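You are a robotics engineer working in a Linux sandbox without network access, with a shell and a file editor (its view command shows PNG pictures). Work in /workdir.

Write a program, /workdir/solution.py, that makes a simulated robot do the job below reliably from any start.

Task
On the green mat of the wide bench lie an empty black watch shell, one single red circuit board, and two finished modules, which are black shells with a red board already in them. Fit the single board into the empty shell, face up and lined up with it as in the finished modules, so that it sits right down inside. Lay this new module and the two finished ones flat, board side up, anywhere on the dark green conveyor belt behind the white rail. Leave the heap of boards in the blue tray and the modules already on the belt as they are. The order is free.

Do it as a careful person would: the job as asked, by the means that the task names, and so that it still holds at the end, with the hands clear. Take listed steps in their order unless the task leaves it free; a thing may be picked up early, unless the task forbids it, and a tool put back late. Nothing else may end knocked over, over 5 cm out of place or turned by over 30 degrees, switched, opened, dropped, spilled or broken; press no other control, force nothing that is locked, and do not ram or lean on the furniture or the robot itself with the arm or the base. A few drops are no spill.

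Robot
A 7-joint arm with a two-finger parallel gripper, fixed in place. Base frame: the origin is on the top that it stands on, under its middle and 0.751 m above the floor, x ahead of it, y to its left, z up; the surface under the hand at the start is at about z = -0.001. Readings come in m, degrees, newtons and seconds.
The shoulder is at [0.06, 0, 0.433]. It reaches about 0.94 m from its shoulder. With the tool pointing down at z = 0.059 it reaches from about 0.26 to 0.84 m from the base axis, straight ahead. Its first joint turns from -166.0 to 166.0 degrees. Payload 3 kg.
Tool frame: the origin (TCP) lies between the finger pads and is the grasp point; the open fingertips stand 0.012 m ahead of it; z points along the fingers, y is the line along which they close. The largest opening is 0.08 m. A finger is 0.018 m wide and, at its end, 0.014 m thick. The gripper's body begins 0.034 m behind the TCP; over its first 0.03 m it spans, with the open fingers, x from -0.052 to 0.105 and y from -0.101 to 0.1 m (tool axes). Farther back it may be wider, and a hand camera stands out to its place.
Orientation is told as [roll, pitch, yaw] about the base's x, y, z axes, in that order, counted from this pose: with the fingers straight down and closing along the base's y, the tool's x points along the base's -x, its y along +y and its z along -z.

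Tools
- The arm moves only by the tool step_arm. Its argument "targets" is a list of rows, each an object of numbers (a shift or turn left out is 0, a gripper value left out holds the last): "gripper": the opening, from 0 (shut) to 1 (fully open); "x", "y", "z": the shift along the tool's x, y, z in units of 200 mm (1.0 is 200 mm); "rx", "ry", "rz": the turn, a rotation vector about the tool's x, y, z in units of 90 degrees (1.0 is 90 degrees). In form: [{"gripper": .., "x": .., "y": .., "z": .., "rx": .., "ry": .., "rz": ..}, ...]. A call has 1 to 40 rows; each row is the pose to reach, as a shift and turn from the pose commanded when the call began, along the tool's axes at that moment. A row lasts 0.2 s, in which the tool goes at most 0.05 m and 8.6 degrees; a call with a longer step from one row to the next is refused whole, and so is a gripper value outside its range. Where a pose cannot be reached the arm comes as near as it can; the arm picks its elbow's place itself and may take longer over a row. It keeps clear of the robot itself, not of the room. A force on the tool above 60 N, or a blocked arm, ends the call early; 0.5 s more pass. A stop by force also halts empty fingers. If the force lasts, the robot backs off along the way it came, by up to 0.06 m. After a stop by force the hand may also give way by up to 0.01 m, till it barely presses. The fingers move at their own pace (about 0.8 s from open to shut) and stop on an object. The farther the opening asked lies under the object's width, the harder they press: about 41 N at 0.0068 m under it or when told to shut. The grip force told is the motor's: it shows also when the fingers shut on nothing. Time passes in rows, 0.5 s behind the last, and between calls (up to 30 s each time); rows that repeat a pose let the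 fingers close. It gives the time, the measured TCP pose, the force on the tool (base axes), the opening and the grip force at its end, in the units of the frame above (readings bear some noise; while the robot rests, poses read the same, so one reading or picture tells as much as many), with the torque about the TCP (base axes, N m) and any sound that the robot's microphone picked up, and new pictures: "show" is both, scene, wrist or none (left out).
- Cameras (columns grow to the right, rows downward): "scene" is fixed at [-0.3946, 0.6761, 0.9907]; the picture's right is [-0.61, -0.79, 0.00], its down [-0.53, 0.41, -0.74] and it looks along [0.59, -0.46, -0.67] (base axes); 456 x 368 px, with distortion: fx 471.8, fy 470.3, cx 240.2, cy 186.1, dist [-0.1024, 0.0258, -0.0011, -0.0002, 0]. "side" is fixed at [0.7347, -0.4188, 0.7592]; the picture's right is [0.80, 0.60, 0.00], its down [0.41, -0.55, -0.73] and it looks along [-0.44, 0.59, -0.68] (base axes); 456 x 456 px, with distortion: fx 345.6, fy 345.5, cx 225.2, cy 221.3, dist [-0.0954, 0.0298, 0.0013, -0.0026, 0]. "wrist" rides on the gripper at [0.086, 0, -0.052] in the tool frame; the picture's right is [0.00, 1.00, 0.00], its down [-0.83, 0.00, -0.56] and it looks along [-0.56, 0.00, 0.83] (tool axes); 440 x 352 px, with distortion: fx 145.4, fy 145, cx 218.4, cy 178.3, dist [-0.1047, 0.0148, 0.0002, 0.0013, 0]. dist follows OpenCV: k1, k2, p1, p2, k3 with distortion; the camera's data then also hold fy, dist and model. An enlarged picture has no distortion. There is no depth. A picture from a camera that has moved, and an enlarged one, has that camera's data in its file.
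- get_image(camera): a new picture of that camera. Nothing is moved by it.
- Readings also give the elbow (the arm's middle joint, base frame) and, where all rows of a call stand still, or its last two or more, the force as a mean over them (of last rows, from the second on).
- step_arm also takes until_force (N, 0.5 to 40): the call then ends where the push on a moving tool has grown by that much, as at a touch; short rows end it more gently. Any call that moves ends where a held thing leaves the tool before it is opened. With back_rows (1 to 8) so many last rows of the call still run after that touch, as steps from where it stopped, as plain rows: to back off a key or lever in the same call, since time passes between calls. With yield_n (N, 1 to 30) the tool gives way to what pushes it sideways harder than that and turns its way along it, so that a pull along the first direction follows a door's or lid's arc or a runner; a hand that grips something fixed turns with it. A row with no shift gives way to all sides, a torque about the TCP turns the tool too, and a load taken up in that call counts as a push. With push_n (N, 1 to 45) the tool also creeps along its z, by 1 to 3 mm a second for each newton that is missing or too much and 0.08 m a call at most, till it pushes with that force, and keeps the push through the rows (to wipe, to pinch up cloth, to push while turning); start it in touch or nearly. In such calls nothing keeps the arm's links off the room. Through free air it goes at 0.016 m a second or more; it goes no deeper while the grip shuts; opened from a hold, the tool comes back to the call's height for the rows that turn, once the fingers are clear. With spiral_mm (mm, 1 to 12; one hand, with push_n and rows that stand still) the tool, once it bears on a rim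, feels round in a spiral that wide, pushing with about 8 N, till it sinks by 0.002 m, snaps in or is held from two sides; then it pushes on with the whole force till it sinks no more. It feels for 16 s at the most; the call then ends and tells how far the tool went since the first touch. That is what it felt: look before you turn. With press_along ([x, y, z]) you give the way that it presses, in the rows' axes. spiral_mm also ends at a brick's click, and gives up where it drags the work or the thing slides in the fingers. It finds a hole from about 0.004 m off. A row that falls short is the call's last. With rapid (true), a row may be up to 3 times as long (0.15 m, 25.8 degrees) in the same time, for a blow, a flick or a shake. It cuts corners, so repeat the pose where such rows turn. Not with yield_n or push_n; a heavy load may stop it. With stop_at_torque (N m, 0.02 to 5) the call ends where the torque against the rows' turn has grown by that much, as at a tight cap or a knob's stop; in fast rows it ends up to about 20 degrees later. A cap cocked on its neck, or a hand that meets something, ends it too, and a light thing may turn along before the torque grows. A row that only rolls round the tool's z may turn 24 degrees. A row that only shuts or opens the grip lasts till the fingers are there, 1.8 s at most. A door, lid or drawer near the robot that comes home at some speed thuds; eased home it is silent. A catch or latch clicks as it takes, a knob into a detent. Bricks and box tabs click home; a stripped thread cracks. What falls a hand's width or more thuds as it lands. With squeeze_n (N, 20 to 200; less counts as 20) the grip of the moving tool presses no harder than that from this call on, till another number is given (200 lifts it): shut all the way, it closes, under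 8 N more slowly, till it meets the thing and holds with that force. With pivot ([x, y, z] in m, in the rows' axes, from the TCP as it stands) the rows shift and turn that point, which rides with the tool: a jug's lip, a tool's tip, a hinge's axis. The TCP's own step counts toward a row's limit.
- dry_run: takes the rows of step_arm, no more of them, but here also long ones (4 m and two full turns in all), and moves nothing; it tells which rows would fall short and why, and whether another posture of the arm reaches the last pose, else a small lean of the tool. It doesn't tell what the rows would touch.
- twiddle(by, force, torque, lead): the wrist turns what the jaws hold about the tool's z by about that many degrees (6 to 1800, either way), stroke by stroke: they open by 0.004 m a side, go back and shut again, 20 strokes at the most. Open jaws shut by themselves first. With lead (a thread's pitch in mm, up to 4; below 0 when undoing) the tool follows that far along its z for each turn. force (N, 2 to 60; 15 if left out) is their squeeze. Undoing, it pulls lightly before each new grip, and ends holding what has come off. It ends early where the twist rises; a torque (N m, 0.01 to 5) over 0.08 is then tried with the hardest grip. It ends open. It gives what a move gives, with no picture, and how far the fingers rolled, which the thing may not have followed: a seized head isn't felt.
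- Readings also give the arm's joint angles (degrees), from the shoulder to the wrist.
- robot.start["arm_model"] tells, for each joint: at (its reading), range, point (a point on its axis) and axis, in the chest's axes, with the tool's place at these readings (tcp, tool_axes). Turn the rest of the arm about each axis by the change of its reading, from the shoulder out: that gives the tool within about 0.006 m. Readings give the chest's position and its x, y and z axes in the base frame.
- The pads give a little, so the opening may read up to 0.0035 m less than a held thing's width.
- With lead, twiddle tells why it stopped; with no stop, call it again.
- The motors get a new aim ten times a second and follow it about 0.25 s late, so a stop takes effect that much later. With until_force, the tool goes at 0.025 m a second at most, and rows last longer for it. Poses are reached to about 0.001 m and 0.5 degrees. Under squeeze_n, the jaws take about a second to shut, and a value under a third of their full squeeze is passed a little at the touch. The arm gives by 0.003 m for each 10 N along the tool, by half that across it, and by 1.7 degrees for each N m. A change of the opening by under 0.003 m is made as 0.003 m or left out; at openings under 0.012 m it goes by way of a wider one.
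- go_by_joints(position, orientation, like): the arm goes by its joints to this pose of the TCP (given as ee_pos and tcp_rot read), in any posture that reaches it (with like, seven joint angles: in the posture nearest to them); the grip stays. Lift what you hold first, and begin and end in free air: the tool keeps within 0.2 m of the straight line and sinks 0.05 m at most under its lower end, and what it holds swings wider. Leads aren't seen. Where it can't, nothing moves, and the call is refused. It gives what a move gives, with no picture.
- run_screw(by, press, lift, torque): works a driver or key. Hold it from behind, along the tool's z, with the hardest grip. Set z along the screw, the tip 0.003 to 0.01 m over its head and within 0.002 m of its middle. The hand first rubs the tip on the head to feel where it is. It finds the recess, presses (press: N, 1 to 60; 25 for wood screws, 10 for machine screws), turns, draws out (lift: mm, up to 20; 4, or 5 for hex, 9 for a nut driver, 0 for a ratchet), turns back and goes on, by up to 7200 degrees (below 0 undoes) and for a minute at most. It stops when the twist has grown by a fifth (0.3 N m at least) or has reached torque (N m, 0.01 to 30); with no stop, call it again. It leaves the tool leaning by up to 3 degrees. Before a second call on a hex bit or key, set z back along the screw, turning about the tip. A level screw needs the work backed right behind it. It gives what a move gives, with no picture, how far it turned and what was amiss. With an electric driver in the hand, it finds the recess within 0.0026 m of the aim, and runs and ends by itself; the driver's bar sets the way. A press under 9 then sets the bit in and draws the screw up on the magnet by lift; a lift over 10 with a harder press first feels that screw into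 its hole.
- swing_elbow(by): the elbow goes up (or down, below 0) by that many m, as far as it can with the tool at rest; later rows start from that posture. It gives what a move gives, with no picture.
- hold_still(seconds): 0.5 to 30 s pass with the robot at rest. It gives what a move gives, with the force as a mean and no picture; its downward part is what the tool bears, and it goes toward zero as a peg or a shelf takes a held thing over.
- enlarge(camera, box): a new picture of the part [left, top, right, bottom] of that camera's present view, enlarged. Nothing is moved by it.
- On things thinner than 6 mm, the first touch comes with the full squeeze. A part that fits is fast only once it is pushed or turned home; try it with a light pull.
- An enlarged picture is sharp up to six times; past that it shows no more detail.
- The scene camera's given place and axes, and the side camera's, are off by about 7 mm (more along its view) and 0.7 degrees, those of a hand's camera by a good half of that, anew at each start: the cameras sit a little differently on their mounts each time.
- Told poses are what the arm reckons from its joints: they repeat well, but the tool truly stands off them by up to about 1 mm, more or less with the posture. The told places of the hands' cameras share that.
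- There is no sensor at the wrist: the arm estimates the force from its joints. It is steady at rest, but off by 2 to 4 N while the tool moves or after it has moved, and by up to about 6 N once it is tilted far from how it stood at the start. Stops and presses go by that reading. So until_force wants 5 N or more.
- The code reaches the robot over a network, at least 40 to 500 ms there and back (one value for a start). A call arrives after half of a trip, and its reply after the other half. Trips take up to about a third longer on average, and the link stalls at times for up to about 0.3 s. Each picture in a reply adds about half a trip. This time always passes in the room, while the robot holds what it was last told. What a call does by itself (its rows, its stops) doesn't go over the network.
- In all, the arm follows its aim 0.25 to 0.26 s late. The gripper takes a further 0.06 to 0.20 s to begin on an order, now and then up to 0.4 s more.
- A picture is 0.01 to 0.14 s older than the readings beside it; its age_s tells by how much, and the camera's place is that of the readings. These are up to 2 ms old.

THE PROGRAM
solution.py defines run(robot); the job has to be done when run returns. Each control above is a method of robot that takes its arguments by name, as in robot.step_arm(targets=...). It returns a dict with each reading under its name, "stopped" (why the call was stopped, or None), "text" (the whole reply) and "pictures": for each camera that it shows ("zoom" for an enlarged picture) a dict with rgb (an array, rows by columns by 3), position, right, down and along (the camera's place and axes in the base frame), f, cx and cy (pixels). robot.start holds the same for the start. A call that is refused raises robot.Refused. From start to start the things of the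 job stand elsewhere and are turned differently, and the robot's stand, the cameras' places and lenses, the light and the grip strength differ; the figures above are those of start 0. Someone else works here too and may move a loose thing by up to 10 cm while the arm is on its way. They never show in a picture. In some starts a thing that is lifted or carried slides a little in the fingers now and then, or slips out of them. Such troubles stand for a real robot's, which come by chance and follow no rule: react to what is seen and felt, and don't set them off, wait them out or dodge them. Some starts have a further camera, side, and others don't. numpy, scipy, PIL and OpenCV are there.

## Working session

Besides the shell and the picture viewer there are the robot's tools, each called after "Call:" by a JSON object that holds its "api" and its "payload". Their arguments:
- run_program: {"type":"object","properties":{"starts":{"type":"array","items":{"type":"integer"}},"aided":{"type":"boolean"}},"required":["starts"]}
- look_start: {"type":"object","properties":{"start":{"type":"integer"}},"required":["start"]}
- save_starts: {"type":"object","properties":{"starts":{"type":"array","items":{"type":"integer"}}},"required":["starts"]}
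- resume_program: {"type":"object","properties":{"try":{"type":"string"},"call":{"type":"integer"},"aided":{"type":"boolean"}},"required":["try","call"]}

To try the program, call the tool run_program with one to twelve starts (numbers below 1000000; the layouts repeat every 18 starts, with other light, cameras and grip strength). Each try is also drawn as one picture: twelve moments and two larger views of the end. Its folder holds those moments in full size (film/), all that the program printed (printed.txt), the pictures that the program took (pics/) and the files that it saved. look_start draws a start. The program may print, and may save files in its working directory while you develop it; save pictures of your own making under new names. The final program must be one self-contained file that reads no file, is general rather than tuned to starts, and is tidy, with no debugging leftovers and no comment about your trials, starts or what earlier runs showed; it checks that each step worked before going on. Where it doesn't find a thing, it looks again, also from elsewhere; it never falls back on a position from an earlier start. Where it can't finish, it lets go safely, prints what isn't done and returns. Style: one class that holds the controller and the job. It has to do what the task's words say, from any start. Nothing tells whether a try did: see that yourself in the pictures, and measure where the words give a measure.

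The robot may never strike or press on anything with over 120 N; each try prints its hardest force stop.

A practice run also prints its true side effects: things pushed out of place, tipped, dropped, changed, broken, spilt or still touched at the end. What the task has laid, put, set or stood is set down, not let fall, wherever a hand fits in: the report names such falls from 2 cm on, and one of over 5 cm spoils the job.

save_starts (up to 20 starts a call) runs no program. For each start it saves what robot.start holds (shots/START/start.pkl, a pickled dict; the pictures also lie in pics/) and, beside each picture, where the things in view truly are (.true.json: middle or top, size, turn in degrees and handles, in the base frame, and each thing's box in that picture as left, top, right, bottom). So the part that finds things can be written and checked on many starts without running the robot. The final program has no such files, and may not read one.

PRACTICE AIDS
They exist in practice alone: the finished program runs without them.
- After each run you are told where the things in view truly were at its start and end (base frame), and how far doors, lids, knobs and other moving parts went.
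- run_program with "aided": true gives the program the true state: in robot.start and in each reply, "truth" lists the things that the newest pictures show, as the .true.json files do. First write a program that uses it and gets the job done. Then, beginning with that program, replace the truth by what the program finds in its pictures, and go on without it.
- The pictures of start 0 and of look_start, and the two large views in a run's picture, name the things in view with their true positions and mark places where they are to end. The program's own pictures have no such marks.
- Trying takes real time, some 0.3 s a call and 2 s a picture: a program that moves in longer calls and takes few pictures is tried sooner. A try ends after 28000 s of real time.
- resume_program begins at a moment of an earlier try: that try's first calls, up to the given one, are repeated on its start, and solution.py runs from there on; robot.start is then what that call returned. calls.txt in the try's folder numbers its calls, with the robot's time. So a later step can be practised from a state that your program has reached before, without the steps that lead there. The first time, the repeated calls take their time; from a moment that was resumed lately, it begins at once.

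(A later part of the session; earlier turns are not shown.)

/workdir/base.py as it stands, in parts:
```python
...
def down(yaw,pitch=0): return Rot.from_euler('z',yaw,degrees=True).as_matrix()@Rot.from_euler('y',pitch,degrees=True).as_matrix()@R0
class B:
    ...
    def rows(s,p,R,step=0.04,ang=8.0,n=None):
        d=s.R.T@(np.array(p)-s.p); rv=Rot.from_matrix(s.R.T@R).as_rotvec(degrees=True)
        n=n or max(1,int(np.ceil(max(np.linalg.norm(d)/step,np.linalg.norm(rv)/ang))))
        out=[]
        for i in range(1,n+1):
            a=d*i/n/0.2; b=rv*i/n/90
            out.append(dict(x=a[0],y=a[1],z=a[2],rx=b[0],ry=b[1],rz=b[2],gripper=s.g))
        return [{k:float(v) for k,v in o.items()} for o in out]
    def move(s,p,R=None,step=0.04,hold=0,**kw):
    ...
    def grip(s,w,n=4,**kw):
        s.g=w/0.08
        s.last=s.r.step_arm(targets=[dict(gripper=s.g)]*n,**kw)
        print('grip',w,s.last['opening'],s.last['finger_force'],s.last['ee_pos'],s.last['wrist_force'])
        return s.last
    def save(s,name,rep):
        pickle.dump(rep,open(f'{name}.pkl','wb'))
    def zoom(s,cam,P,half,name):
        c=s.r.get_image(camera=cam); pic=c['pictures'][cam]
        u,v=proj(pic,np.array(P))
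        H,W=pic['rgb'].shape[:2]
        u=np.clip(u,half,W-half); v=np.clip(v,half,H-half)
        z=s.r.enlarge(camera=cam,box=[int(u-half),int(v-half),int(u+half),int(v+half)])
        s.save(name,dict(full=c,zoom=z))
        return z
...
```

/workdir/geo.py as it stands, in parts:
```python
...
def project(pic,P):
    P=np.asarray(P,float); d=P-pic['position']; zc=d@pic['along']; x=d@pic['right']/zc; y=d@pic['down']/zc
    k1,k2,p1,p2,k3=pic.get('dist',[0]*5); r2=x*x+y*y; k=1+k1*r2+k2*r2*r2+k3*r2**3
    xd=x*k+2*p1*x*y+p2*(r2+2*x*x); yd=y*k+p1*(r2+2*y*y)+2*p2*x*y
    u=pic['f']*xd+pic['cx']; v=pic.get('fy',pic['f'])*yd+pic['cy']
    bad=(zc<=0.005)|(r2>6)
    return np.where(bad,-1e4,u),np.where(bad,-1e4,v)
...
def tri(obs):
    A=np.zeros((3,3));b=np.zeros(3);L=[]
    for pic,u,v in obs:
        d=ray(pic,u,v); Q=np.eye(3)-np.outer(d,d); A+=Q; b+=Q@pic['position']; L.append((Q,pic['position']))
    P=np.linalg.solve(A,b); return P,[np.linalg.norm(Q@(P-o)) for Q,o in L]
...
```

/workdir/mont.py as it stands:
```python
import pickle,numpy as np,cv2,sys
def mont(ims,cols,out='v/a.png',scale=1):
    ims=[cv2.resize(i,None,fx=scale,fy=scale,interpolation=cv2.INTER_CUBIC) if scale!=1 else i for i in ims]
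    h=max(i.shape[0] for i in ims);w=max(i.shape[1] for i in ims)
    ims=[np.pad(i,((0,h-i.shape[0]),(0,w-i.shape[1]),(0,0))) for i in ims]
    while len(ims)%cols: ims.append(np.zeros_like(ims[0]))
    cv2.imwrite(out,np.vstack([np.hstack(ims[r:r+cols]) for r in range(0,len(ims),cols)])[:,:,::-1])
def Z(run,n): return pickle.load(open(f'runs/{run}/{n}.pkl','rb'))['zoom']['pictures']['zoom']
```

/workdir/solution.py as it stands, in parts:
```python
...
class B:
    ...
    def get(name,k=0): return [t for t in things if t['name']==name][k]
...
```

View /workdir/v/a.png

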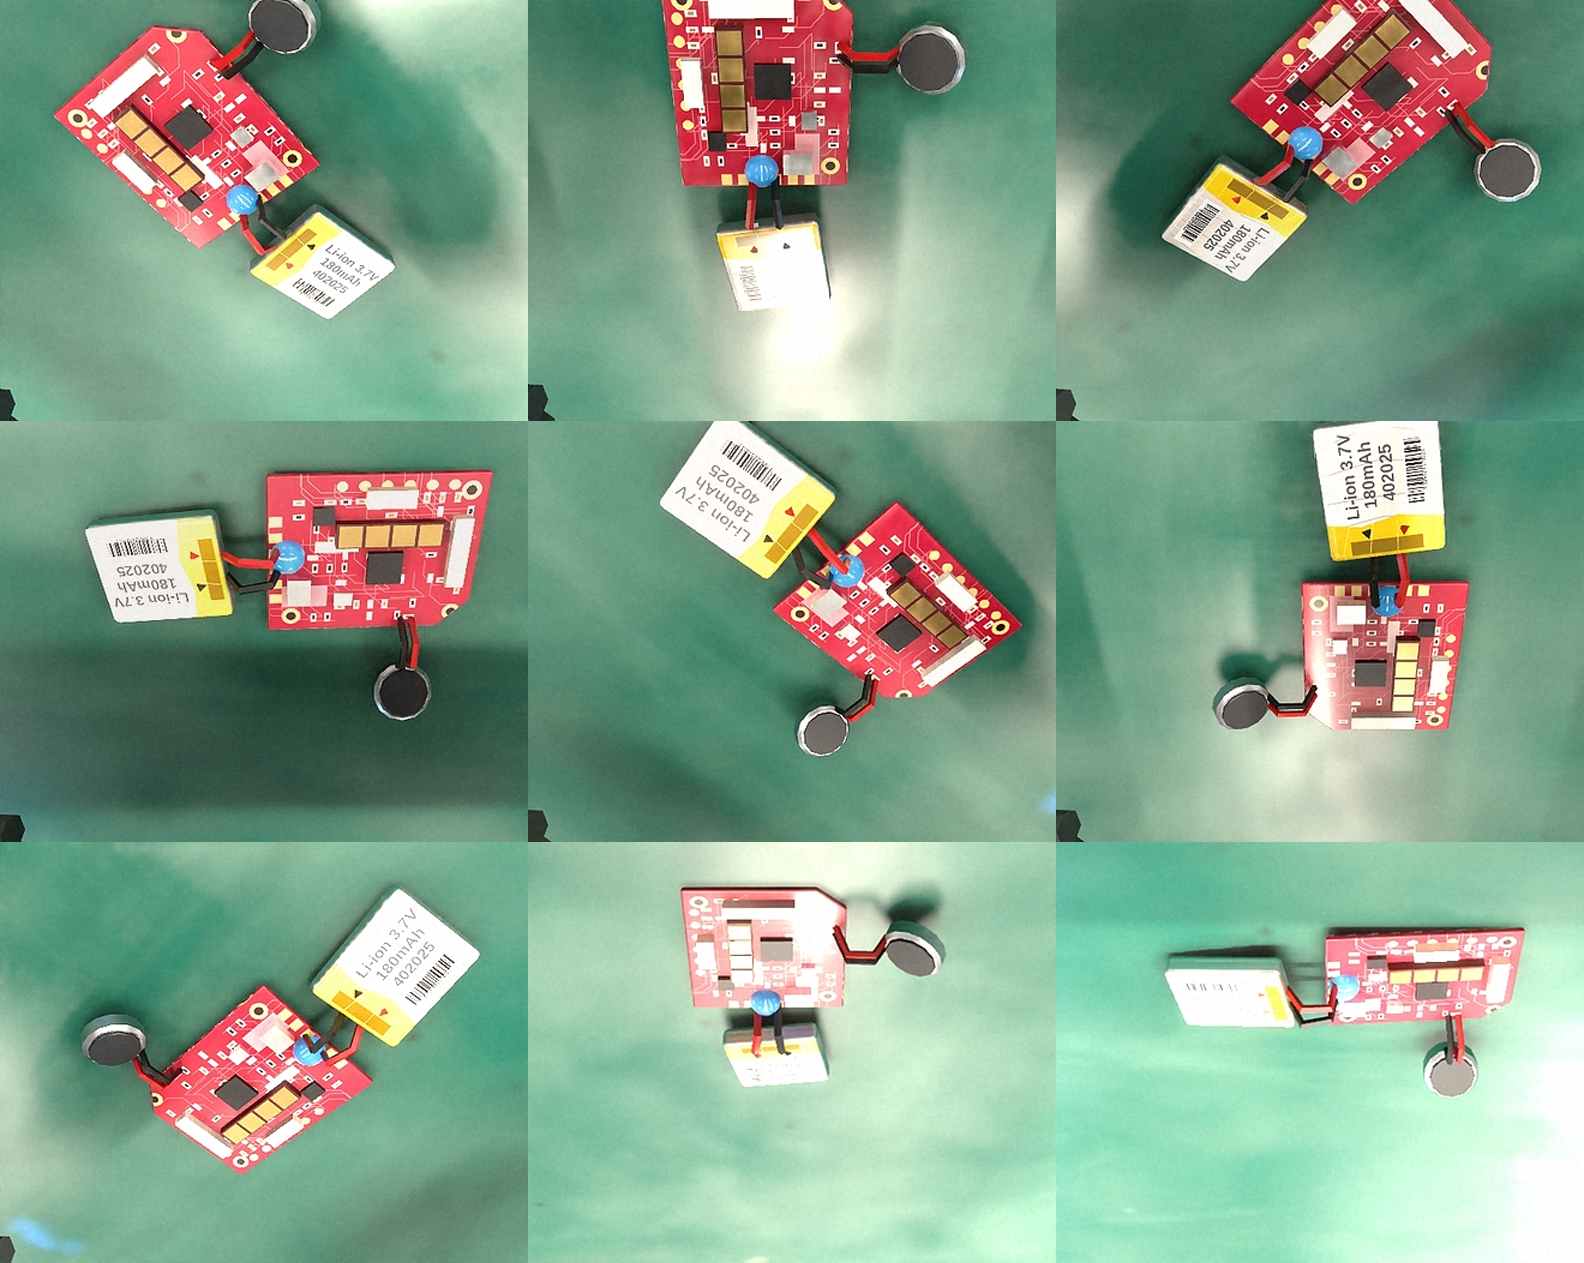

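View /workdir/v/b.png

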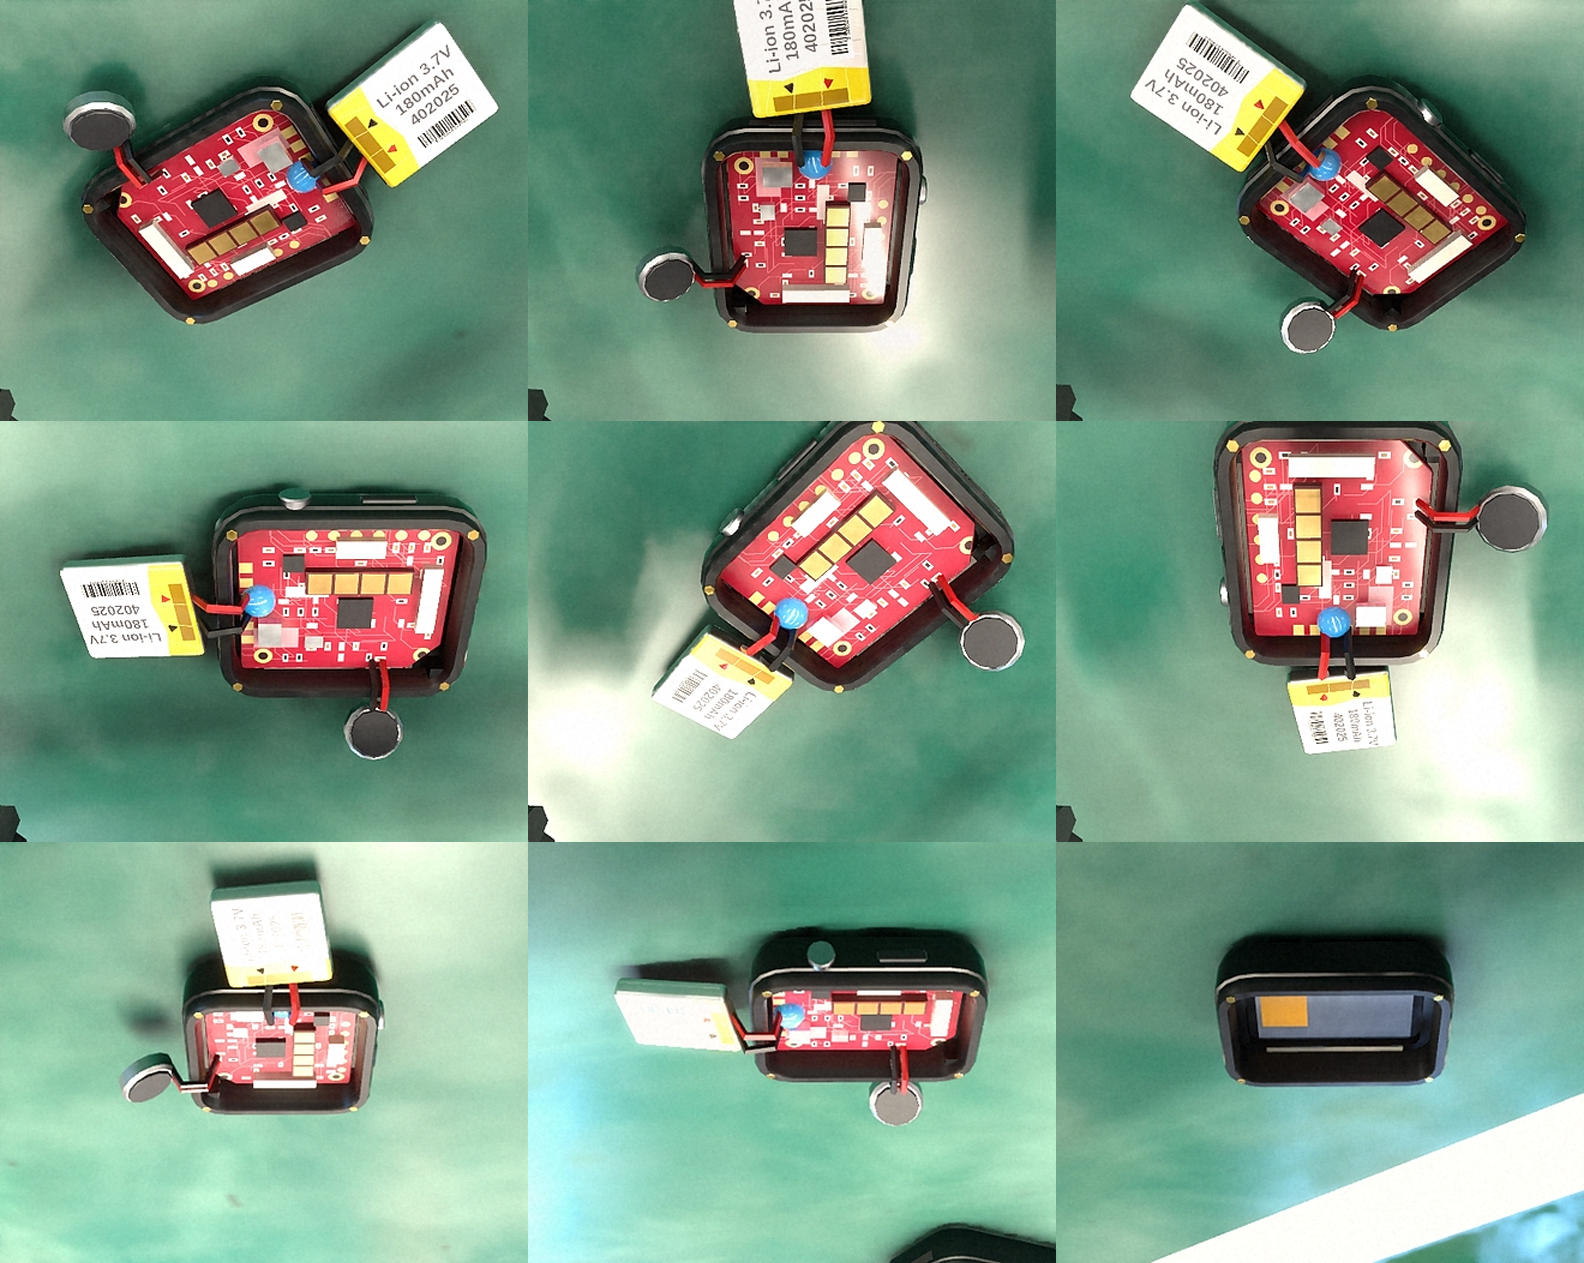

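View /workdir/v/c.png

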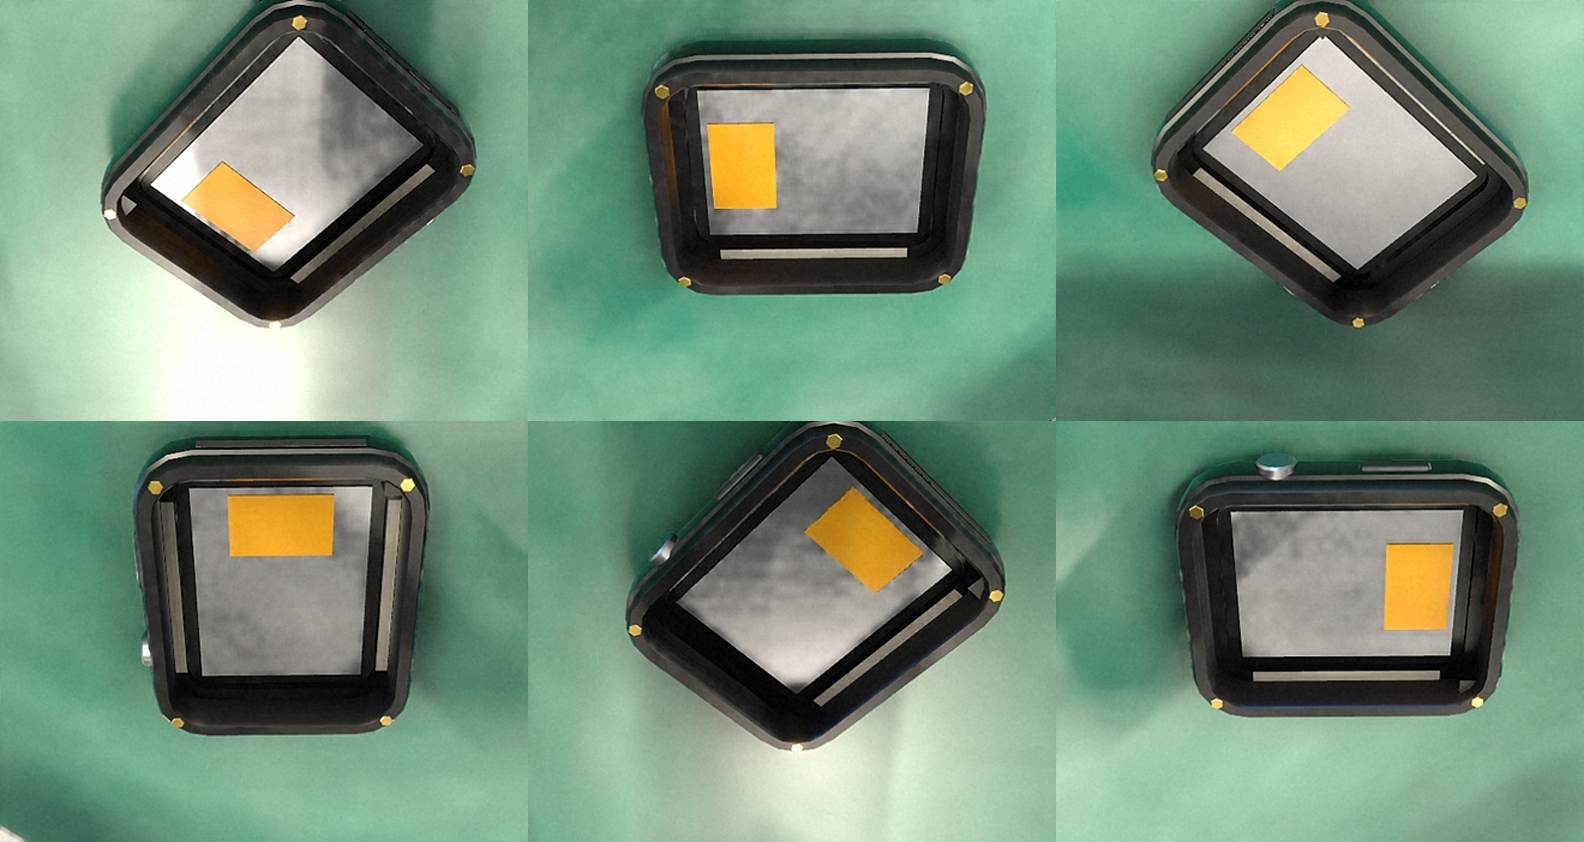

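```bash
cd /workdir; cat > ba.py <<'E'
from mont import *
from geo import project,tri
from scipy.optimize import least_squares
from scipy.spatial.transform import Rotation as Rot
np.set_printoptions(precision=2,suppress=True)
obs={
'board0':dict(A=(54,117),B=(190,248),C=(320,163),D=(186,37),E=(157,26),r1=(78,118),r2=(292,158),ball=(242,199),b1=(249,266),b2=(316,206),b3=(396,267),b4=(329,321),m=(283,24)),
'board1':dict(B=(682,185),C=(847,184),r2=(828,163),ball=(762,171),m=(927,61),b1=(717,229),b2=(821,220),b3=(831,297),b4=(737,312)),
'board2':dict(B=(1232,102),C=(1360,203),r2=(1357,182),ball=(1305,143),m=(1507,172),b1=(1227,163),b2=(1308,214),b3=(1243,283),b4=(1160,238)),
'board3':dict(A=(492,470),B=(267,474),C=(269,629),r1=(471,490),r2=(291,616),ball=(289,556),m=(402,693),b1=(217,516),b2=(233,613),b3=(113,624),b4=(85,527),D=(437,626),E=(466,607)),
'board4':dict(A=(1022,622),B=(896,503),C=(772,607),r1=(999,626),r2=(797,613),ball=(847,571),m=(822,733),b1=(837,496),b2=(768,579),b3=(658,488)),
'board5':dict(A=(1448,729),B=(1468,583),C=(1303,583),r1=(1435,720),r2=(1319,603),m=(1241,709),b1=(1447,547),b2=(1331,559)),
'board6':dict(A=(246,1173),B=(373,1075),C=(263,987),r1=(240,1161),r2=(258,1011),m=(112,1045),b1=(398,1047),b2=(311,993),b3=(399,888),b4=(481,952)),
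'boardfar1':dict(A=(682,889),B=(694,1006),C=(843,1005),m=(912,955),ball=(766,1003)),
'boardfar3':dict(A=(1524,929),B=(1327,938),C=(1334,1023),r1=(1508,941),m=(1450,1073)),
'mod0':dict(P2=(276,105),P1=(364,240),P4=(190,320),P3=(88,208),r1=(198,286),r2=(263,122),m=(98,123),b1=(390,189),b2=(324,114),b3=(441,22),b4=(500,106)),
'mod1':dict(P2=(721,156),P1=(907,156),P3=(732,324),r1=(875,292),r2=(744,166),m=(665,278),b1=(872,103),b2=(753,117)),
'mod2':dict(P1=(1372,104),P2=(1245,220),P3=(1392,327),P4=(1520,238),r1=(1485,222),r2=(1280,208),m=(1308,330),b1=(1304,86),b2=(1243,172),b3=(1130,90),b4=(1187,5),crown=(1431,112)),
'mod3':dict(P1=(232,535),P2=(237,687),P3=(444,686),P4=(474,535),r1=(441,540),r2=(262,656),m=(373,735),b1=(188,563),b2=(205,654),b3=(91,657),b4=(60,568),crown=(295,494),ball=(258,602)),
'mod4':dict(P1=(712,591),P2=(838,689),P3=(1008,559),P4=(878,427),r1=(873,448),r2=(842,648),m=(993,643),b1=(708,632),b2=(794,677),b3=(731,740),b4=(652,694),ball=(791,613)),
'mod5':dict(P1=(1250,654),P2=(1421,654),P3=(1445,445),P4=(1232,445),r1=(1261,457),r2=(1403,617),m=(1510,518),b1=(1288,680),b2=(1390,676),b3=(1395,744),b4=(1307,753),ball=(1333,622)),
'modfar1':dict(P2=(201,1010),P1=(362,1008),P3=(206,1109),P4=(353,1108),m=(148,1083)),
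'modfar3':dict(P1=(767,994),P2=(775,1074),P3=(959,1075),P4=(973,993),m=(895,1107),crown=(821,953)),
'shell0':dict(P3=(110,214),P4=(275,325),P1=(467,170),P2=(300,22)),
'shell1':dict(P3=(662,91),P2=(966,89),P1=(944,279),P4=(684,282),t1=(708,123),t2=(775,122),t3=(776,208),t4=(713,209),d1=(918,233),d4=(709,235)),
'shell2':dict(P3=(1322,20),P2=(1520,202),P1=(1357,322),P4=(1161,175),t1=(1303,65),t2=(1350,107),t3=(1281,171),t4=(1232,132),d1=(1355,270),d4=(1201,149),d2=(1477,175)),
'shell3':dict(P4=(154,487),P3=(407,484),P2=(386,720),P1=(177,722),t4=(228,494),t1=(333,494),t2=(332,554),t3=(230,556),d1=(202,676),d2=(361,675)),
'shell4':dict(P4=(834,441),P3=(996,595),P2=(796,747),P1=(635,630),t4=(854,488),t1=(924,552),t2=(876,592),t3=(805,531),d2=(796,695),d1=(677,604)),
'shell5':dict(P1=(1196,512),P4=(1500,510),P3=(1477,702),P2=(1216,703),t4=(1453,544),t1=(1446,630),t2=(1384,630),t3=(1386,544),d2=(1242,657)),
'shellfar1':dict(P3=(1236,1000),P2=(1433,998),P1=(1429,1079),P4=(1241,1081))}
pics={n:Z('004_start0',n) for n in obs}
O=[]
for n,d in obs.items():
    g=n.rstrip('0123456789').replace('far','')
    for k,(x,y) in d.items(): O.append((n,g+'.'+k,((x%528)+.5)/1.2-.5,((y%421)+.5)/1.2-.5))
names=sorted({o[1] for o in O}); views=list(obs)
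X0=np.array([tri([(pics[n],u,v) for n,k,u,v in O if k==nm])[0] for nm in names])
def adj(p,e,t=np.zeros(3)):
    A=np.array([p['right'],p['down'],p['along']]).T
    A2=A@Rot.from_rotvec(e[3:6]).as_matrix()
    return dict(p,position=p['position']+A@e[:3]+t,right=A2[:,0],down=A2[:,1],along=A2[:,2])
def res(x):
    e=x[:6]; T=x[6:6+3*len(views)].reshape(-1,3); X=x[6+3*len(views):].reshape(-1,3)
    P={n:adj(pics[n],e,T[i]) for i,n in enumerate(views)}
    r=[]
    for n,k,u,v in O:
        a,b=project(P[n],X[names.index(k)]); r+=[a-u,b-v]
    return np.r_[r,e[:3]/0.004,e[3:]/0.007,T.ravel()/0.0003]
s=least_squares(res,np.r_[np.zeros(6+3*len(views)),X0.ravel()],loss='soft_l1',x_scale=0.001)
print('mount',s.x[:3]*1000,np.degrees(s.x[3:6]),'rms',np.sqrt(np.mean(s.fun[:2*len(O)]**2)))
T=s.x[6:6+3*len(views)].reshape(-1,3); print(dict(zip(views,np.round(T*1000,2).tolist())))
X=dict(zip(names,s.x[6+3*len(views):].reshape(-1,3)))
for g in ['board','mod','shell']:
    if g=='board': c=(X['board.A']+X['board.C'])/2; d=X['board.B']-X['board.A']
    else: c=np.mean([X[g+'.P%d'%i] for i in (1,2,3,4)],0); d=X[g+'.P1']+X[g+'.P2']-X[g+'.P3']-X[g+'.P4']
    a=np.arctan2(d[1],d[0]); R=Rot.from_euler('z',-a).as_matrix(); print(g,c*1000,np.degrees(a)); c[2]=0
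    for n in names:
        if n.startswith(g): print('  ',n,R@(X[n]-c)*1000)
pickle.dump({n:adj(pics[n],s.x[:6],T[i]) for i,n in enumerate(views)},open('adjpics.pkl','wb'))
E
python3 ba.py
```

```text
mount [-2.41  3.11  2.4 ] [-0.14  0.1   0.21] rms 1.3236368685369069
{'board0': [0.09, -0.04, 0.06], 'board1': [0.04, -0.12, 0.02], 'board2': [-0.22, 0.05, -0.02], 'board3': [-0.06, -0.0, -0.11], 'board4': [-0.13, 0.21, 0.1], 'board5': [0.06, 0.17, -0.24], 'board6': [0.14, 0.02, -0.0], 'boardfar1': [0.04, -0.07, 0.29], 'boardfar3': [0.01, -0.19, -0.07], 'mod0': [0.03, 0.11, -0.05], 'mod1': [0.07, -0.03, -0.25], 'mod2': [-0.15, -0.13, 0.02], 'mod3': [-0.03, 0.02, -0.22], 'mod4': [0.08, 0.0, 0.1], 'mod5': [0.03, -0.02, -0.0], 'modfar1': [-0.04, 0.03, 0.21], 'modfar3': [-0.0, 0.01, 0.15], 'shell0': [0.03, -0.05, 0.0], 'shell1': [0.08, 0.01, -0.01], 'shell2': [0.06, -0.11, 0.19], 'shell3': [-0.12, 0.02, -0.22], 'shell4': [0.09, 0.03, 0.01], 'shell5': [-0.09, 0.0, -0.1], 'shellfar1': [-0.06, 0.1, 0.12]}
board [452.96 107.9   -2.48] -49.66093080847343
   board.A [-15.71 -12.81  -3.15]
   board.B [ 15.63 -12.81  -1.78]
   board.C [15.71 12.81 -1.8 ]
   board.D [-11.9   11.71  -0.69]
   board.E [-15.46   9.17  -2.12]
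   board.b1 [22.9  -7.9   0.46]
   board.b2 [21.    8.12  0.62]
   board.b3 [40.03 10.48 -0.91]
   board.b4 [42.19 -5.66 -0.76]
   board.ball [12.72 -0.43 -0.96]
   board.m [-5.99 23.19  2.01]
   board.r1 [-13.29 -10.03  -2.71]
   board.r2 [12.24 10.23 -1.65]
mod [342.79 215.39   5.29] -64.11880263686419
   mod.P1 [ 16.28 -13.14   5.23]
   mod.P2 [16.26 13.14  5.22]
   mod.P3 [-16.29  13.3    5.35]
   mod.P4 [-16.25 -13.3    5.38]
   mod.b1 [23.4  -7.92  3.17]
   mod.b2 [21.19  8.25  3.31]
   mod.b3 [39.92 10.63  0.83]
   mod.b4 [42.12 -5.2   0.36]
   mod.ball [12.87 -0.47  1.81]
   mod.crown [  7.71 -17.04   0.85]
   mod.m [-6.08 23.37  5.65]
   mod.r1 [-13.18 -10.36   1.12]
   mod.r2 [12.28 10.27  1.28]
shell [442.16 299.75   5.54] 87.27770065259001
   shell.P1 [ 16.25 -13.24   5.53]
   shell.P2 [16.28 13.24  5.52]
   shell.P3 [-16.27  13.26   5.55]
   shell.P4 [-16.27 -13.26   5.54]
   shell.d1 [ 13.31 -10.26  -0.09]
   shell.d2 [13.46 10.48 -0.41]
   shell.d4 [-13.48 -10.57  -0.53]
   shell.t1 [-12.48   6.12  -0.25]
   shell.t2 [-4.72  6.16 -0.28]
   shell.t3 [-4.66 -6.01 -0.15]
   shell.t4 [-12.55  -5.97  -0.06]
```

```bash
cd /workdir; cat > exp3.py <<'E'
def rz(a): return Rot.from_euler('z',a,degrees=True).as_matrix()
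def tr(b,tag):
    r=b.r.get_image(camera='wrist')
    print(tag,[(t['name'],t.get('centre'),t['yaw'],t.get('tilt'),t.get('foot_top_z')) for t in r['truth'] if ('wet' in t['name'] or 'watch shell' in t['name'])])
def fine(b,p,R):
    b.move(p,R,hold=1)
    for i in range(2):
        e=np.array(p)-np.array(b.last['ee_pos'])
        if np.linalg.norm(e)<0.00025: break
        b.move(b.p+e,R,hold=1)
def run(robot):
    b=B(robot)
    bc=np.array([0.45296,0.1079,0]); by=-49.66
    sc=np.array([0.44216,0.29975,0]); sy=87.28
    G=np.array([0.0325,0.0014,0])
    p=bc+rz(by)@G; R=down(by+7.3)
    b.g=0.034/0.08
    b.move(p+[0,0,0.05],R); fine(b,p+[0,0,0.02],R)
    b.zoom('wrist',bc,60,'pre')
    r=b.move(b.p+[0,0,-0.014],R,step=0.002,until_force=5)
    print(r['text'])
    z0=r['ee_pos'][2]
    r=robot.hold_still(seconds=0.5); print(r['text'])
    fine(b,p+[0,0,z0+0.001],R)
    b.zoom('wrist',bc,60,'down')
    b.grip(0.0,n=3,squeeze_n=30); print(b.last['text'])
    b.zoom('wrist',bc,60,'gripped'); tr(b,'gripped')
    b.move(b.p+[0,0,0.018],R,hold=1)
    b.zoom('wrist',bc+[0,0,0.018],60,'lifted'); tr(b,'lifted')
    p=sc+rz(sy)@G; R=down(sy+7.3)
    b.move(p+[0,0,z0+0.019]+rz(sy)@[0.04,0,0],R,hold=1)
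    b.zoom('wrist',sc+[0,0,0.012],90,'behind'); tr(b,'behind')
    fine(b,p+[0,0,z0+0.013],R)
    b.zoom('wrist',sc+[0,0,0.008],60,'over'); tr(b,'over')
    for dz in (0.008,0.006,0.005,0.004):
        b.move(p+[0,0,z0+dz],R,hold=2); tr(b,'dz%g'%dz); print(b.last['moment'])
    b.zoom('wrist',sc+[0,0,0.004],60,'in')
    b.grip(0.026,n=3); tr(b,'released')
    b.zoom('wrist',sc+[0,0,0.004],60,'released')
    b.move(b.p+[0,0,0.02],R)
    b.g=0.046/0.08
    R=down(sy); p=sc+rz(sy)@[0.0095,0,0]
    fine(b,p+[0,0,z0+0.02],R)
    b.zoom('wrist',sc+[0,0,0.004],60,'modpre')
    fine(b,p+[0,0,z0+0.0015],R)
    b.zoom('wrist',sc+[0,0,0.004],60,'moddown')
    b.grip(0.0,n=3,squeeze_n=30); tr(b,'modgrip')
    b.move(b.p+[0,0,0.016],R,hold=1); tr(b,'modlift')
    b.zoom('wrist',sc+[0,0,0.02],60,'modlift')
    u=rz(-50)[:,0]; v=rz(-50)[:,1]
    q=np.array([0.723,0.4,0])-0.1*u-0.135*v
    b.move(q+[0,0,z0+0.0175],down(130),step=0.025,hold=1); tr(b,'belt')
    r=b.move(b.p+[0,0,-0.028],step=0.002,until_force=5); print(r['text'])
    b.grip(0.044,n=3); tr(b,'placed')
    b.move(b.p+[0,0,0.022],hold=1)
    b.zoom('wrist',q,70,'placed'); tr(b,'end')
    for c in ['scene','side']: b.save(c,robot.get_image(camera=c))
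    print(robot.dry_run(targets=b.rows(b.p-0.2*v,down(130+170),n=1)))
    print(robot.dry_run(targets=b.rows(b.p+0.3*v,b.R,n=5)))
E
cat base.py exp3.py > solution.py
```

```text
(no output)
```

Call:
{"api": "run_program", "payload": {"starts": [0], "aided": true}}

```text
start 0: the program ran to its end; ended at 49 s after 72 calls; force stops 0; side effects: none; picture: runs/005_start0/film.png
truly, at the start (base frame, m): wet-glued red circuit board middle [0.467, 0.102, 0.003], turned -50.0 degrees; work shell top [0.442, 0.3, 0.003], turned 87.0 degrees; black watch shell middle [0.442, 0.3, 0.004], turned 87.0 degrees; green conveyor belt middle [0.723, 0.4, -0.04], turned -50.0 degrees; wet-glued watch module middle [0.343, 0.215, 0.004], turned -64.0 degrees; cured watch module middle [0.303, -0.071, 0.004], turned -38.0 degrees; wet-glued red circuit board middle [0.355, 0.206, 0.006], turned -64.0 degrees; black watch module middle [0.629, 0.294, 0.409], turned -57.0 degrees; fitted red circuit board middle [0.642, 0.288, 0.41], turned -57.0 degrees; fitted red circuit board middle [0.666, 0.226, 0.407], turned -62.0 degrees; black watch module middle [0.613, 0.328, 0.406], turned 31.0 degrees; black watch module middle [0.666, 0.242, 0.406], turned -62.0 degrees; red circuit board middle [0.61, 0.338, 0.428], turned 153.0 degrees; fitted red circuit board middle [0.619, 0.34, 0.416], turned 31.0 degrees; black watch module middle [0.656, 0.314, 0.413], turned -55.0 degrees; red circuit board middle [0.644, 0.288, 0.433], turned 100.0 degrees
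truly, at the end (base frame, m): wet-glued red circuit board middle [0.547, 0.387, 0.003], turned 130.0 degrees; work shell top [0.561, 0.382, -0.001], turned 129.0 degrees; black watch shell middle [0.561, 0.382, 0.0], turned 129.0 degrees; green conveyor belt middle [0.723, 0.4, -0.04], turned -50.0 degrees; wet-glued watch module middle [0.343, 0.215, 0.004], turned -64.0 degrees; cured watch module middle [0.303, -0.071, 0.004], turned -38.0 degrees; heaped red circuit board middle [0.315, 0.471, 0.068], turned -10.0 degrees; heaped red circuit board middle [0.301, 0.469, 0.052], turned -44.0 degrees; wet-glued red circuit board middle [0.355, 0.206, 0.006], turned -64.0 degrees; fitted red circuit board middle [0.677, 0.632, 0.007], turned -15.0 degrees; black watch module middle [0.666, 0.643, 0.0], turned -15.0 degrees; beige plastic shim middle [0.378, 0.602, -0.004], turned -42.0 degrees; heaped red circuit board middle [0.3, 0.511, 0.073], turned -150.0 degrees; heaped red circuit board middle [0.277, 0.468, 0.049], turned -163.0 degrees; heaped red circuit board middle [0.286, 0.514, 0.078], turned -119.0 degrees; heaped red circuit board middle [0.291, 0.516, 0.079], turned 42.0 degrees
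truly, parts that move: slide table of the press slides from 0 (shut) to 75 (open) mm: 0 at the start, 0 to 0 on the way, 0 at the end; ram of the press slides from 0 (shut) to 41 (open) mm: 0 at the start, 0 to 0 on the way, 0 at the end; press lever turns from 0 (shut) to 88 (open) degrees: -0 at the start, -0 to -0 on the way, -0 at the end
lear posture reaches the last pose from here)', 'truth': [{'name': 'wet-glued red circuit board', 'centre': [0.547, 0.387, 0.003], 'size': [0.058, 0.041, 0.01], 'yaw': 130.0, 'tilt': 0, 'foot_top_z': [-0.002, 0.008]}, {'name': 'work shell', 'top': [0.561, 0.382, -0.001], 'size': [0.034, 0.028], 'yaw': 129.0}, {'name': 'black watch shell', 'centre': [0.561, 0.382, 0.0], 'size': [0.039, 0.033, 0.009], 'yaw': 129.0, 'tilt': 0, 'foot_top_z': [-0.005, 0.004]}, {'name': 'green conveyor belt', 'centre': [0.723, 0.4, -0.04], 'size': [3.6, 0.353, 0.07], 'yaw': -50.0, 'tilt': 0, 'foot_top_z': [-0.075, -0.005]}, {'name': 'wet-glued watch module', 'centre': [0.343, 0.215, 0.004], 'size': [0.039, 0.033, 0.009], 'yaw': -64.0, 'tilt': 0, 'foot_top_z': [-0.001, 0.008]}, {'name': 'cured watch module', 'centre': [0.303, -0.071, 0.004], 'size': [0.039, 0.033, 0.009], 'yaw': -38.0, 'tilt': 0, 'foot_top_z': [-0.001, 0.008]}, {'name': 'heaped red circuit board', 'centre': [0.315, 0.471, 0.068], 'size': [0.056, 0.041, 0.006], 'yaw': -10.0, 'tilt': 16, 'foot_top_z': [0.056, 0.08]}, {'name': 'heaped red circuit board', 'centre': [0.301, 0.469, 0.052], 'size': [0.059, 0.041, 0.016], 'yaw': -44.0, 'tilt': 145, 'foot_top_z': [0.028, 0.076]}, {'name': 'wet-glued red circuit board', 'centre': [0.355, 0.206, 0.006], 'size': [0.058, 0.041, 0.01], 'yaw': -64.0, 'tilt': 0, 'foot_top_z': [0.001, 0.011]}, {'name': 'fitted red circuit board', 'centre': [0.677, 0.632,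 0.007], 'size': [0.059, 0.041, 0.016], 'yaw': -15.0, 'tilt': 0, 'foot_top_z': [-0.001, 0.015]}, {'name': 'black watch module', 'centre': [0.666, 0.643, 0.0], 'size': [0.039, 0.033, 0.009], 'yaw': -15.0, 'tilt': 0, 'foot_top_z': [-0.005, 0.004]}, {'name': 'beige plastic shim', 'centre': [0.378, 0.602, -0.004], 'size': [0.017, 0.016, 0.001], 'yaw': -42.0, 'tilt': 180, 'foot_top_z': [-0.005, -0.004]}, {'name': 'heaped red circuit board', 'centre': [0.3, 0.511, 0.073], 'size': [0.059, 0.041, 0.016], 'yaw': -150.0, 'tilt': 10, 'foot_top_z': [0.06, 0.087]}, {'name': 'heaped red circuit board', 'centre': [0.277, 0.468, 0.049], 'size': [0.062, 0.048, 0.01], 'yaw': -163.0, 'tilt': 11, 'foot_top_z': [0.038, 0.06]}, {'name': 'heaped red circuit board', 'centre': [0.286, 0.514, 0.078], 'size': [0.055, 0.042, 0.021], 'yaw': -119.0, 'tilt': 167, 'foot_top_z': [0.059, 0.096]}, {'name': 'heaped red circuit board', 'centre': [0.291, 0.516, 0.079], 'size': [0.06, 0.041, 0.01], 'yaw': 42.0, 'tilt': 8, 'foot_top_z': [0.069, 0.09]}], 'pictures': {}}
```

```bash
cd /workdir; cut -c1-330 runs/005_start0/printed.txt | grep -v -e '^chest' -e '^joint angles' -e '^elbow' | sed "s/('wet-glued watch module[^)]*)//; s/('wet-glued red circuit board', \[0.355[^)]*)//; s/wet-glued red circuit //g; s/black watch //g"; python3 -c "
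from mont import *
mont([Z('005_start0',n)['rgb'] for n in ['pre','down','gripped','lifted','behind','over','in','released','modpre','moddown','modlift','placed']],4,'v/a.png',0.9)
"
```

```text
move [0.4751 0.084  0.05  ] -> [0.4744, 0.0845, 0.0497] [0.0, 0.1, -42.4] [0.0, 0.6, 0.1] 0.0342 None [14.3, 35.9, 0.0, 143.7, 14.3, 0.4, 42.5]
move [0.4751 0.084  0.02  ] -> [0.4752, 0.0842, 0.0198] [0.0, 0.1, -42.2] [-0.2, 0.4, 0.5] 0.0342 None [13.3, 41.7, 1.0, 140.7, 14.2, -2.5, 42.1]
move [0.4749 0.0839 0.0202] -> [0.4751, 0.0842, 0.0199] [0.0, 0.1, -42.2] [-0.2, 0.4, 0.5] 0.0342 None [13.3, 41.7, 1.0, 140.7, 14.2, -2.5, 42.0]
move [0.4749 0.0839 0.0062] -> [0.4752, 0.0846, 0.0117] [0.0, 0.1, -42.2] [0.2, 0.1, 1.8] 0.0342 stopped in row 7: the force on the tool changed by as much as was asked; the commanded pose now lies on the row's line, as far along as the tool got [13.1, 43.3, 1.2, 139.9, 14.2, -3.2, 42.0]
time: 6.0
ee_pos: [0.4752, 0.0846, 0.0117]
tcp_rot: [0.0, 0.1, -42.2]
wrist_force: [0.2, 0.1, 1.8]
moment: [-0.01, -0.03, 0.06]
opening: 0.0342
finger_force: 0.0
joints allow a turn about the tool's z of: [120.0, -320.0]
stopped in row 7: the force on the tool changed by as much as was asked; the commanded pose now lies on the row's line, as far along as the tool got
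time: 6.0
ee_pos: [0.4752, 0.0846, 0.0117]
tcp_rot: [0.0, 0.1, -42.2]
wrist_force: [0.2, 0.1, 1.8]
moment: [-0.01, -0.03, 0.06]
opening: 0.0342
finger_force: 0.0
joints allow a turn about the tool's z of: [120.0, -320.0]
stopped in row 7: the force on the tool changed by as much as was asked; the commanded pose now lies on the row's line, as far along as the tool got
time: 7.2
ee_pos: [0.4754, 0.0846, 0.0117]
tcp_rot: [0.0, 0.1, -42.2]
wrist_force: [0.8, 0.3, 0.9]
mean force: [0.58, 0.28, 1.0]
moment: [-0.02, -0.02, 0.05]
opening: 0.0342
finger_force: 0.0
move [0.4751 0.084  0.0127] -> [0.4749, 0.0841, 0.0128] [0.0, 0.1, -42.7] [0.2, 1.0, 0.6] 0.0342 None [13.0, 43.0, 1.2, 140.0, 14.4, -3.2, 42.2]
grip 0.0 0.0157 24.9 [0.4748, 0.0841, 0.0128] [0.2, 0.9, 0.7]
time: 10.5
ee_pos: [0.4748, 0.0841, 0.0128]
tcp_rot: [0.0, 0.1, -42.7]
wrist_force: [0.2, 0.9, 0.7]
mean force: [0.21, 0.96, 0.7]
moment: [-0.12, -0.13, 0.05]
opening: 0.0157
finger_force: 24.9
joints allow a turn about the tool's z of: [120.0, -320.0]
gripped [('board', [0.467, 0.102, 0.003], -51.0, 3, [-0.003, 0.01]), ('shell', [0.442, 0.3, 0.004], 87.0, 0, [-0.001, 0.008]), , ]
move [0.4751 0.084  0.0307] -> [0.4744, 0.0837, 0.0302] [0.0, 0.1, -42.7] [0.3, -1.2, -0.1] 0.0157 None [13.6, 39.7, 0.7, 141.9, 14.6, -1.6, 42.3]
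lifted [('board', [0.467, 0.102, 0.021], -51.0, 3, [0.014, 0.027]), ('shell', [0.442, 0.3, 0.004], 87.0, 0, [-0.001, 0.008]), , ]
move [0.4442 0.3722 0.0307] -> [0.4448, 0.3721, 0.0303] [0.1, 0.1, 94.2] [-1.6, -0.8, 0.0] 0.0157 None [27.8, 47.3, 11.8, 119.9, -33.2, 16.0, -26.2]
behind [('board', [0.438, 0.353, 0.019], 86.0, 7, [0.01, 0.028]), ('shell', [0.442, 0.3, 0.004], 87.0, 0, [-0.001, 0.008]), , ]
move [0.4423 0.3323 0.0247] -> [0.4431, 0.332, 0.0248] [0.0, 0.1, 94.1] [0.3, 1.0, -1.0] 0.0157 None [26.0, 46.0, 9.4, 124.7, -35.3, 11.9, -26.9]
move [0.4415 0.3326 0.0246] -> [0.4421, 0.3318, 0.0244] [0.0, 0.1, 94.2] [0.1, 0.6, -0.3] 0.0157 None [26.1, 46.0, 9.3, 124.8, -35.3, 11.8, -26.8]
move [0.4417 0.333  0.0249] -> [0.4427, 0.3329, 0.0244] [0.0, 0.1, 94.2] [0.4, -0.1, -0.2] 0.0157 None [26.1, 46.1, 9.4, 124.6, -35.3, 11.9, -26.8]
over [('board', [0.435, 0.314, 0.013], 86.0, 7, [0.004, 0.022]), ('shell', [0.441, 0.299, 0.004], 86.0, 0, [-0.001, 0.008]), , ]
move [0.4423 0.3323 0.0197] -> [0.4428, 0.3331, 0.0216] [-0.1, 0.4, 94.2] [0.5, 1.0, 5.6] 0.0157 None [26.7, 46.5, 8.9, 124.3, -35.4, 11.9, -26.5]
dz0.008 [('board', [0.435, 0.314, 0.011], 86.0, 5, [0.003, 0.019]), ('shell', [0.441, 0.299, 0.004], 86.0, 0, [-0.001, 0.008]), , ]
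[-0.17, -0.16, 0.02]
move [0.4423 0.3323 0.0177] -> [0.443, 0.3331, 0.0213] [-0.2, 0.3, 94.2] [-1.3, 0.5, 9.4] 0.0157 None [26.8, 46.5, 8.8, 124.3, -35.5, 11.6, -26.4]
dz0.006 [('board', [0.436, 0.314, 0.011], 86.0, 4, [0.004, 0.018]), ('shell', [0.441, 0.299, 0.004], 86.0, 0, [-0.001, 0.008]), , ]
[-0.13, -0.22, -0.01]
move [0.4423 0.3323 0.0167] -> [0.4432, 0.3333, 0.0212] [-0.2, 0.4, 94.2] [-0.7, -1.1, 12.4] 0.0157 None [26.9, 46.5, 8.7, 124.2, -35.5, 11.7, -26.3]
dz0.005 [('board', [0.436, 0.314, 0.011], 86.0, 4, [0.004, 0.018]), ('shell', [0.442, 0.299, 0.004], 86.0, 0, [-0.001, 0.008]), , ]
[-0.19, -0.21, -0.02]
move [0.4423 0.3323 0.0157] -> [0.4436, 0.3336, 0.0209] [-0.2, 0.4, 94.2] [-0.9, -1.5, 14.5] 0.0157 None [26.8, 46.6, 8.8, 124.1, -35.4, 11.9, -26.4]
dz0.004 [('board', [0.436, 0.314, 0.011], 86.0, 4, [0.004, 0.018]), ('shell', [0.442, 0.3, 0.004], 86.0, 0, [-0.001, 0.008]), , ]
[-0.21, -0.13, -0.01]
grip 0.026 0.0258 0.1 [0.4433, 0.3339, 0.0208] [0.1, -0.7, 0.4]
released [('board', [0.436, 0.314, 0.011], 86.0, 4, [0.004, 0.018]), ('shell', [0.442, 0.3, 0.004], 86.0, 0, [-0.001, 0.008]), , ]
move [0.4423 0.3323 0.0357] -> [0.4427, 0.3318, 0.0355] [0.0, 0.1, 94.7] [-0.5, 0.2, -1.0] 0.0258 None [25.2, 44.3, 10.3, 125.8, -35.1, 12.7, -27.6]
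move [0.4426 0.3092 0.0317] -> [0.4432, 0.3091, 0.0318] [0.1, 0.1, 87.0] [-1.8, 0.6, -0.1] 0.0456 None [25.3, 43.7, 8.0, 128.3, -33.5, 10.1, -22.9]
move [0.442  0.3094 0.0316] -> [0.4432, 0.3093, 0.0318] [0.1, 0.1, 87.1] [-1.7, 0.6, -0.1] 0.0456 None [25.3, 43.7, 8.0, 128.3, -33.5, 10.1, -22.9]
move [0.4414 0.3093 0.0315] -> [0.4417, 0.3091, 0.0316] [0.1, 0.1, 87.1] [-1.7, 0.6, -0.5] 0.0456 None [25.5, 43.6, 7.9, 128.5, -33.5, 9.9, -22.7]
move [0.4426 0.3092 0.0132] -> [0.4427, 0.3089, 0.0124] [0.1, 0.1, 87.1] [-1.4, -0.8, 0.7] 0.0456 None [26.7, 46.8, 6.5, 126.5, -34.0, 8.5, -22.2]
move [0.4425 0.3096 0.014 ] -> [0.4428, 0.3088, 0.0134] [0.1, 0.1, 87.1] [-1.2, -0.2, 0.0] 0.0456 None [26.7, 46.6, 6.5, 126.6, -34.0, 8.6, -22.2]
move [0.4423 0.31   0.0138] -> [0.4427, 0.3088, 0.0134] [0.1, 0.1, 87.1] [-1.3, -0.2, 0.0] 0.0456 None [26.7, 46.6, 6.5, 126.6, -34.0, 8.6, -22.2]
grip 0.0 0.0321 23.9 [0.4429, 0.3093, 0.0133] [-0.6, 0.5, -0.1]
modgrip [('board', [0.435, 0.313, 0.007], 87.0, 0, [0.002, 0.012]), ('shell', [0.442, 0.3, 0.004], 87.0, 0, [-0.001, 0.008]), , ]
move [0.4423 0.31   0.0298] -> [0.4429, 0.3095, 0.0296] [0.1, 0.1, 87.1] [-1.1, 1.5, 0.2] 0.0321 None [25.5, 44.0, 7.9, 128.0, -33.5, 10.0, -22.8]
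modlift [('board', [0.435, 0.313, 0.023], 87.0, 0, [0.018, 0.028]), ('shell', [0.442, 0.3, 0.02], 87.0, 0, [0.015, 0.024]), , ]
move [0.5553 0.3898 0.0292] -> [0.5561, 0.3887, 0.0289] [0.2, -0.1, 129.8] [-1.0, -0.6, 0.0] 0.0321 None [15.4, 58.7, 22.2, 98.2, -38.5, 31.2, -68.1]
belt [('board', [0.548, 0.387, 0.023], 130.0, 0, [0.018, 0.028]), ('shell', [0.562, 0.381, 0.019], 129.0, 0, [0.015, 0.024]), , ]
move [0.5553 0.3898 0.0012] -> [0.5556, 0.389, 0.0094] [0.1, -0.1, 129.8] [-1.4, -0.6, 0.8] 0.0321 stopped in row 11: the force on the tool changed by as much as was asked; the commanded pose now lies on the row's line, as far along as the tool got [16.3, 61.3, 21.2, 96.3, -39.1, 30.2, -67.8]
time: 45.0
ee_pos: [0.5556, 0.389, 0.0094]
tcp_rot: [0.1, -0.1, 129.8]
wrist_force: [-1.4, -0.6, 0.8]
moment: [0.15, -0.14, -0.02]
opening: 0.0321
finger_force: 24.4
joints allow a turn about the tool's z of: [240.0, -150.0]
stopped in row 11: the force on the tool changed by as much as was asked; the commanded pose now lies on the row's line, as far along as the tool got
time: 45.0
ee_pos: [0.5556, 0.389, 0.0094]
tcp_rot: [0.1, -0.1, 129.8]
wrist_force: [-1.4, -0.6, 0.8]
moment: [0.15, -0.14, -0.02]
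opening: 0.0321
finger_force: 24.4
joints allow a turn about the tool's z of: [240.0, -150.0]
stopped in row 11: the force on the tool changed by as much as was asked; the commanded pose now lies on the row's line, as far along as the tool got
grip 0.044 0.044 0.1 [0.5556, 0.389, 0.0093] [-1.1, -0.6, 0.6]
placed [('board', [0.547, 0.387, 0.003], 130.0, 0, [-0.002, 0.008]), ('shell', [0.561, 0.382, 0.0], 129.0, 0, [-0.005, 0.004]), , ]
move [0.5556 0.389  0.0314] -> [0.5557, 0.3884, 0.0316] [0.1, -0.1, 129.8] [-0.2, 0.5, 0.1] 0.044 None [15.3, 58.3, 22.3, 98.5, -38.4, 31.2, -68.1]
end [('board', [0.547, 0.387, 0.003], 130.0, 0, [-0.002, 0.008]), ('shell', [0.561, 0.382, 0.0], 129.0, 0, [-0.005, 0.004]), , ]
{'stopped': None, 'text': 'every row is in reach', 'every row is in reach': '', 'truth': [{'name': 'board', 'centre': [0.547, 0.387, 0.003], 'size': [0.058, 0.041, 0.01], 'yaw': 130.0, 'tilt': 0, 'foot_top_z': [-0.002, 0.008]}, {'name': 'work shell', 'top': [0.561, 0.382, -0.001], 'size': [0.034, 0.028], 'y
{'stopped': None, 'text': 'would fall short: row 3, 4, 5 (row 3: the arm is stretched; short by 0.03 m and 0.0 degrees; no clear posture reaches the last pose from here)', 'would fall short': 'row 3, 4, 5 (row 3: the arm is stretched; short by 0.03 m and 0.0 degrees; no clear posture reaches the last pose from here)', 'truth': [
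```

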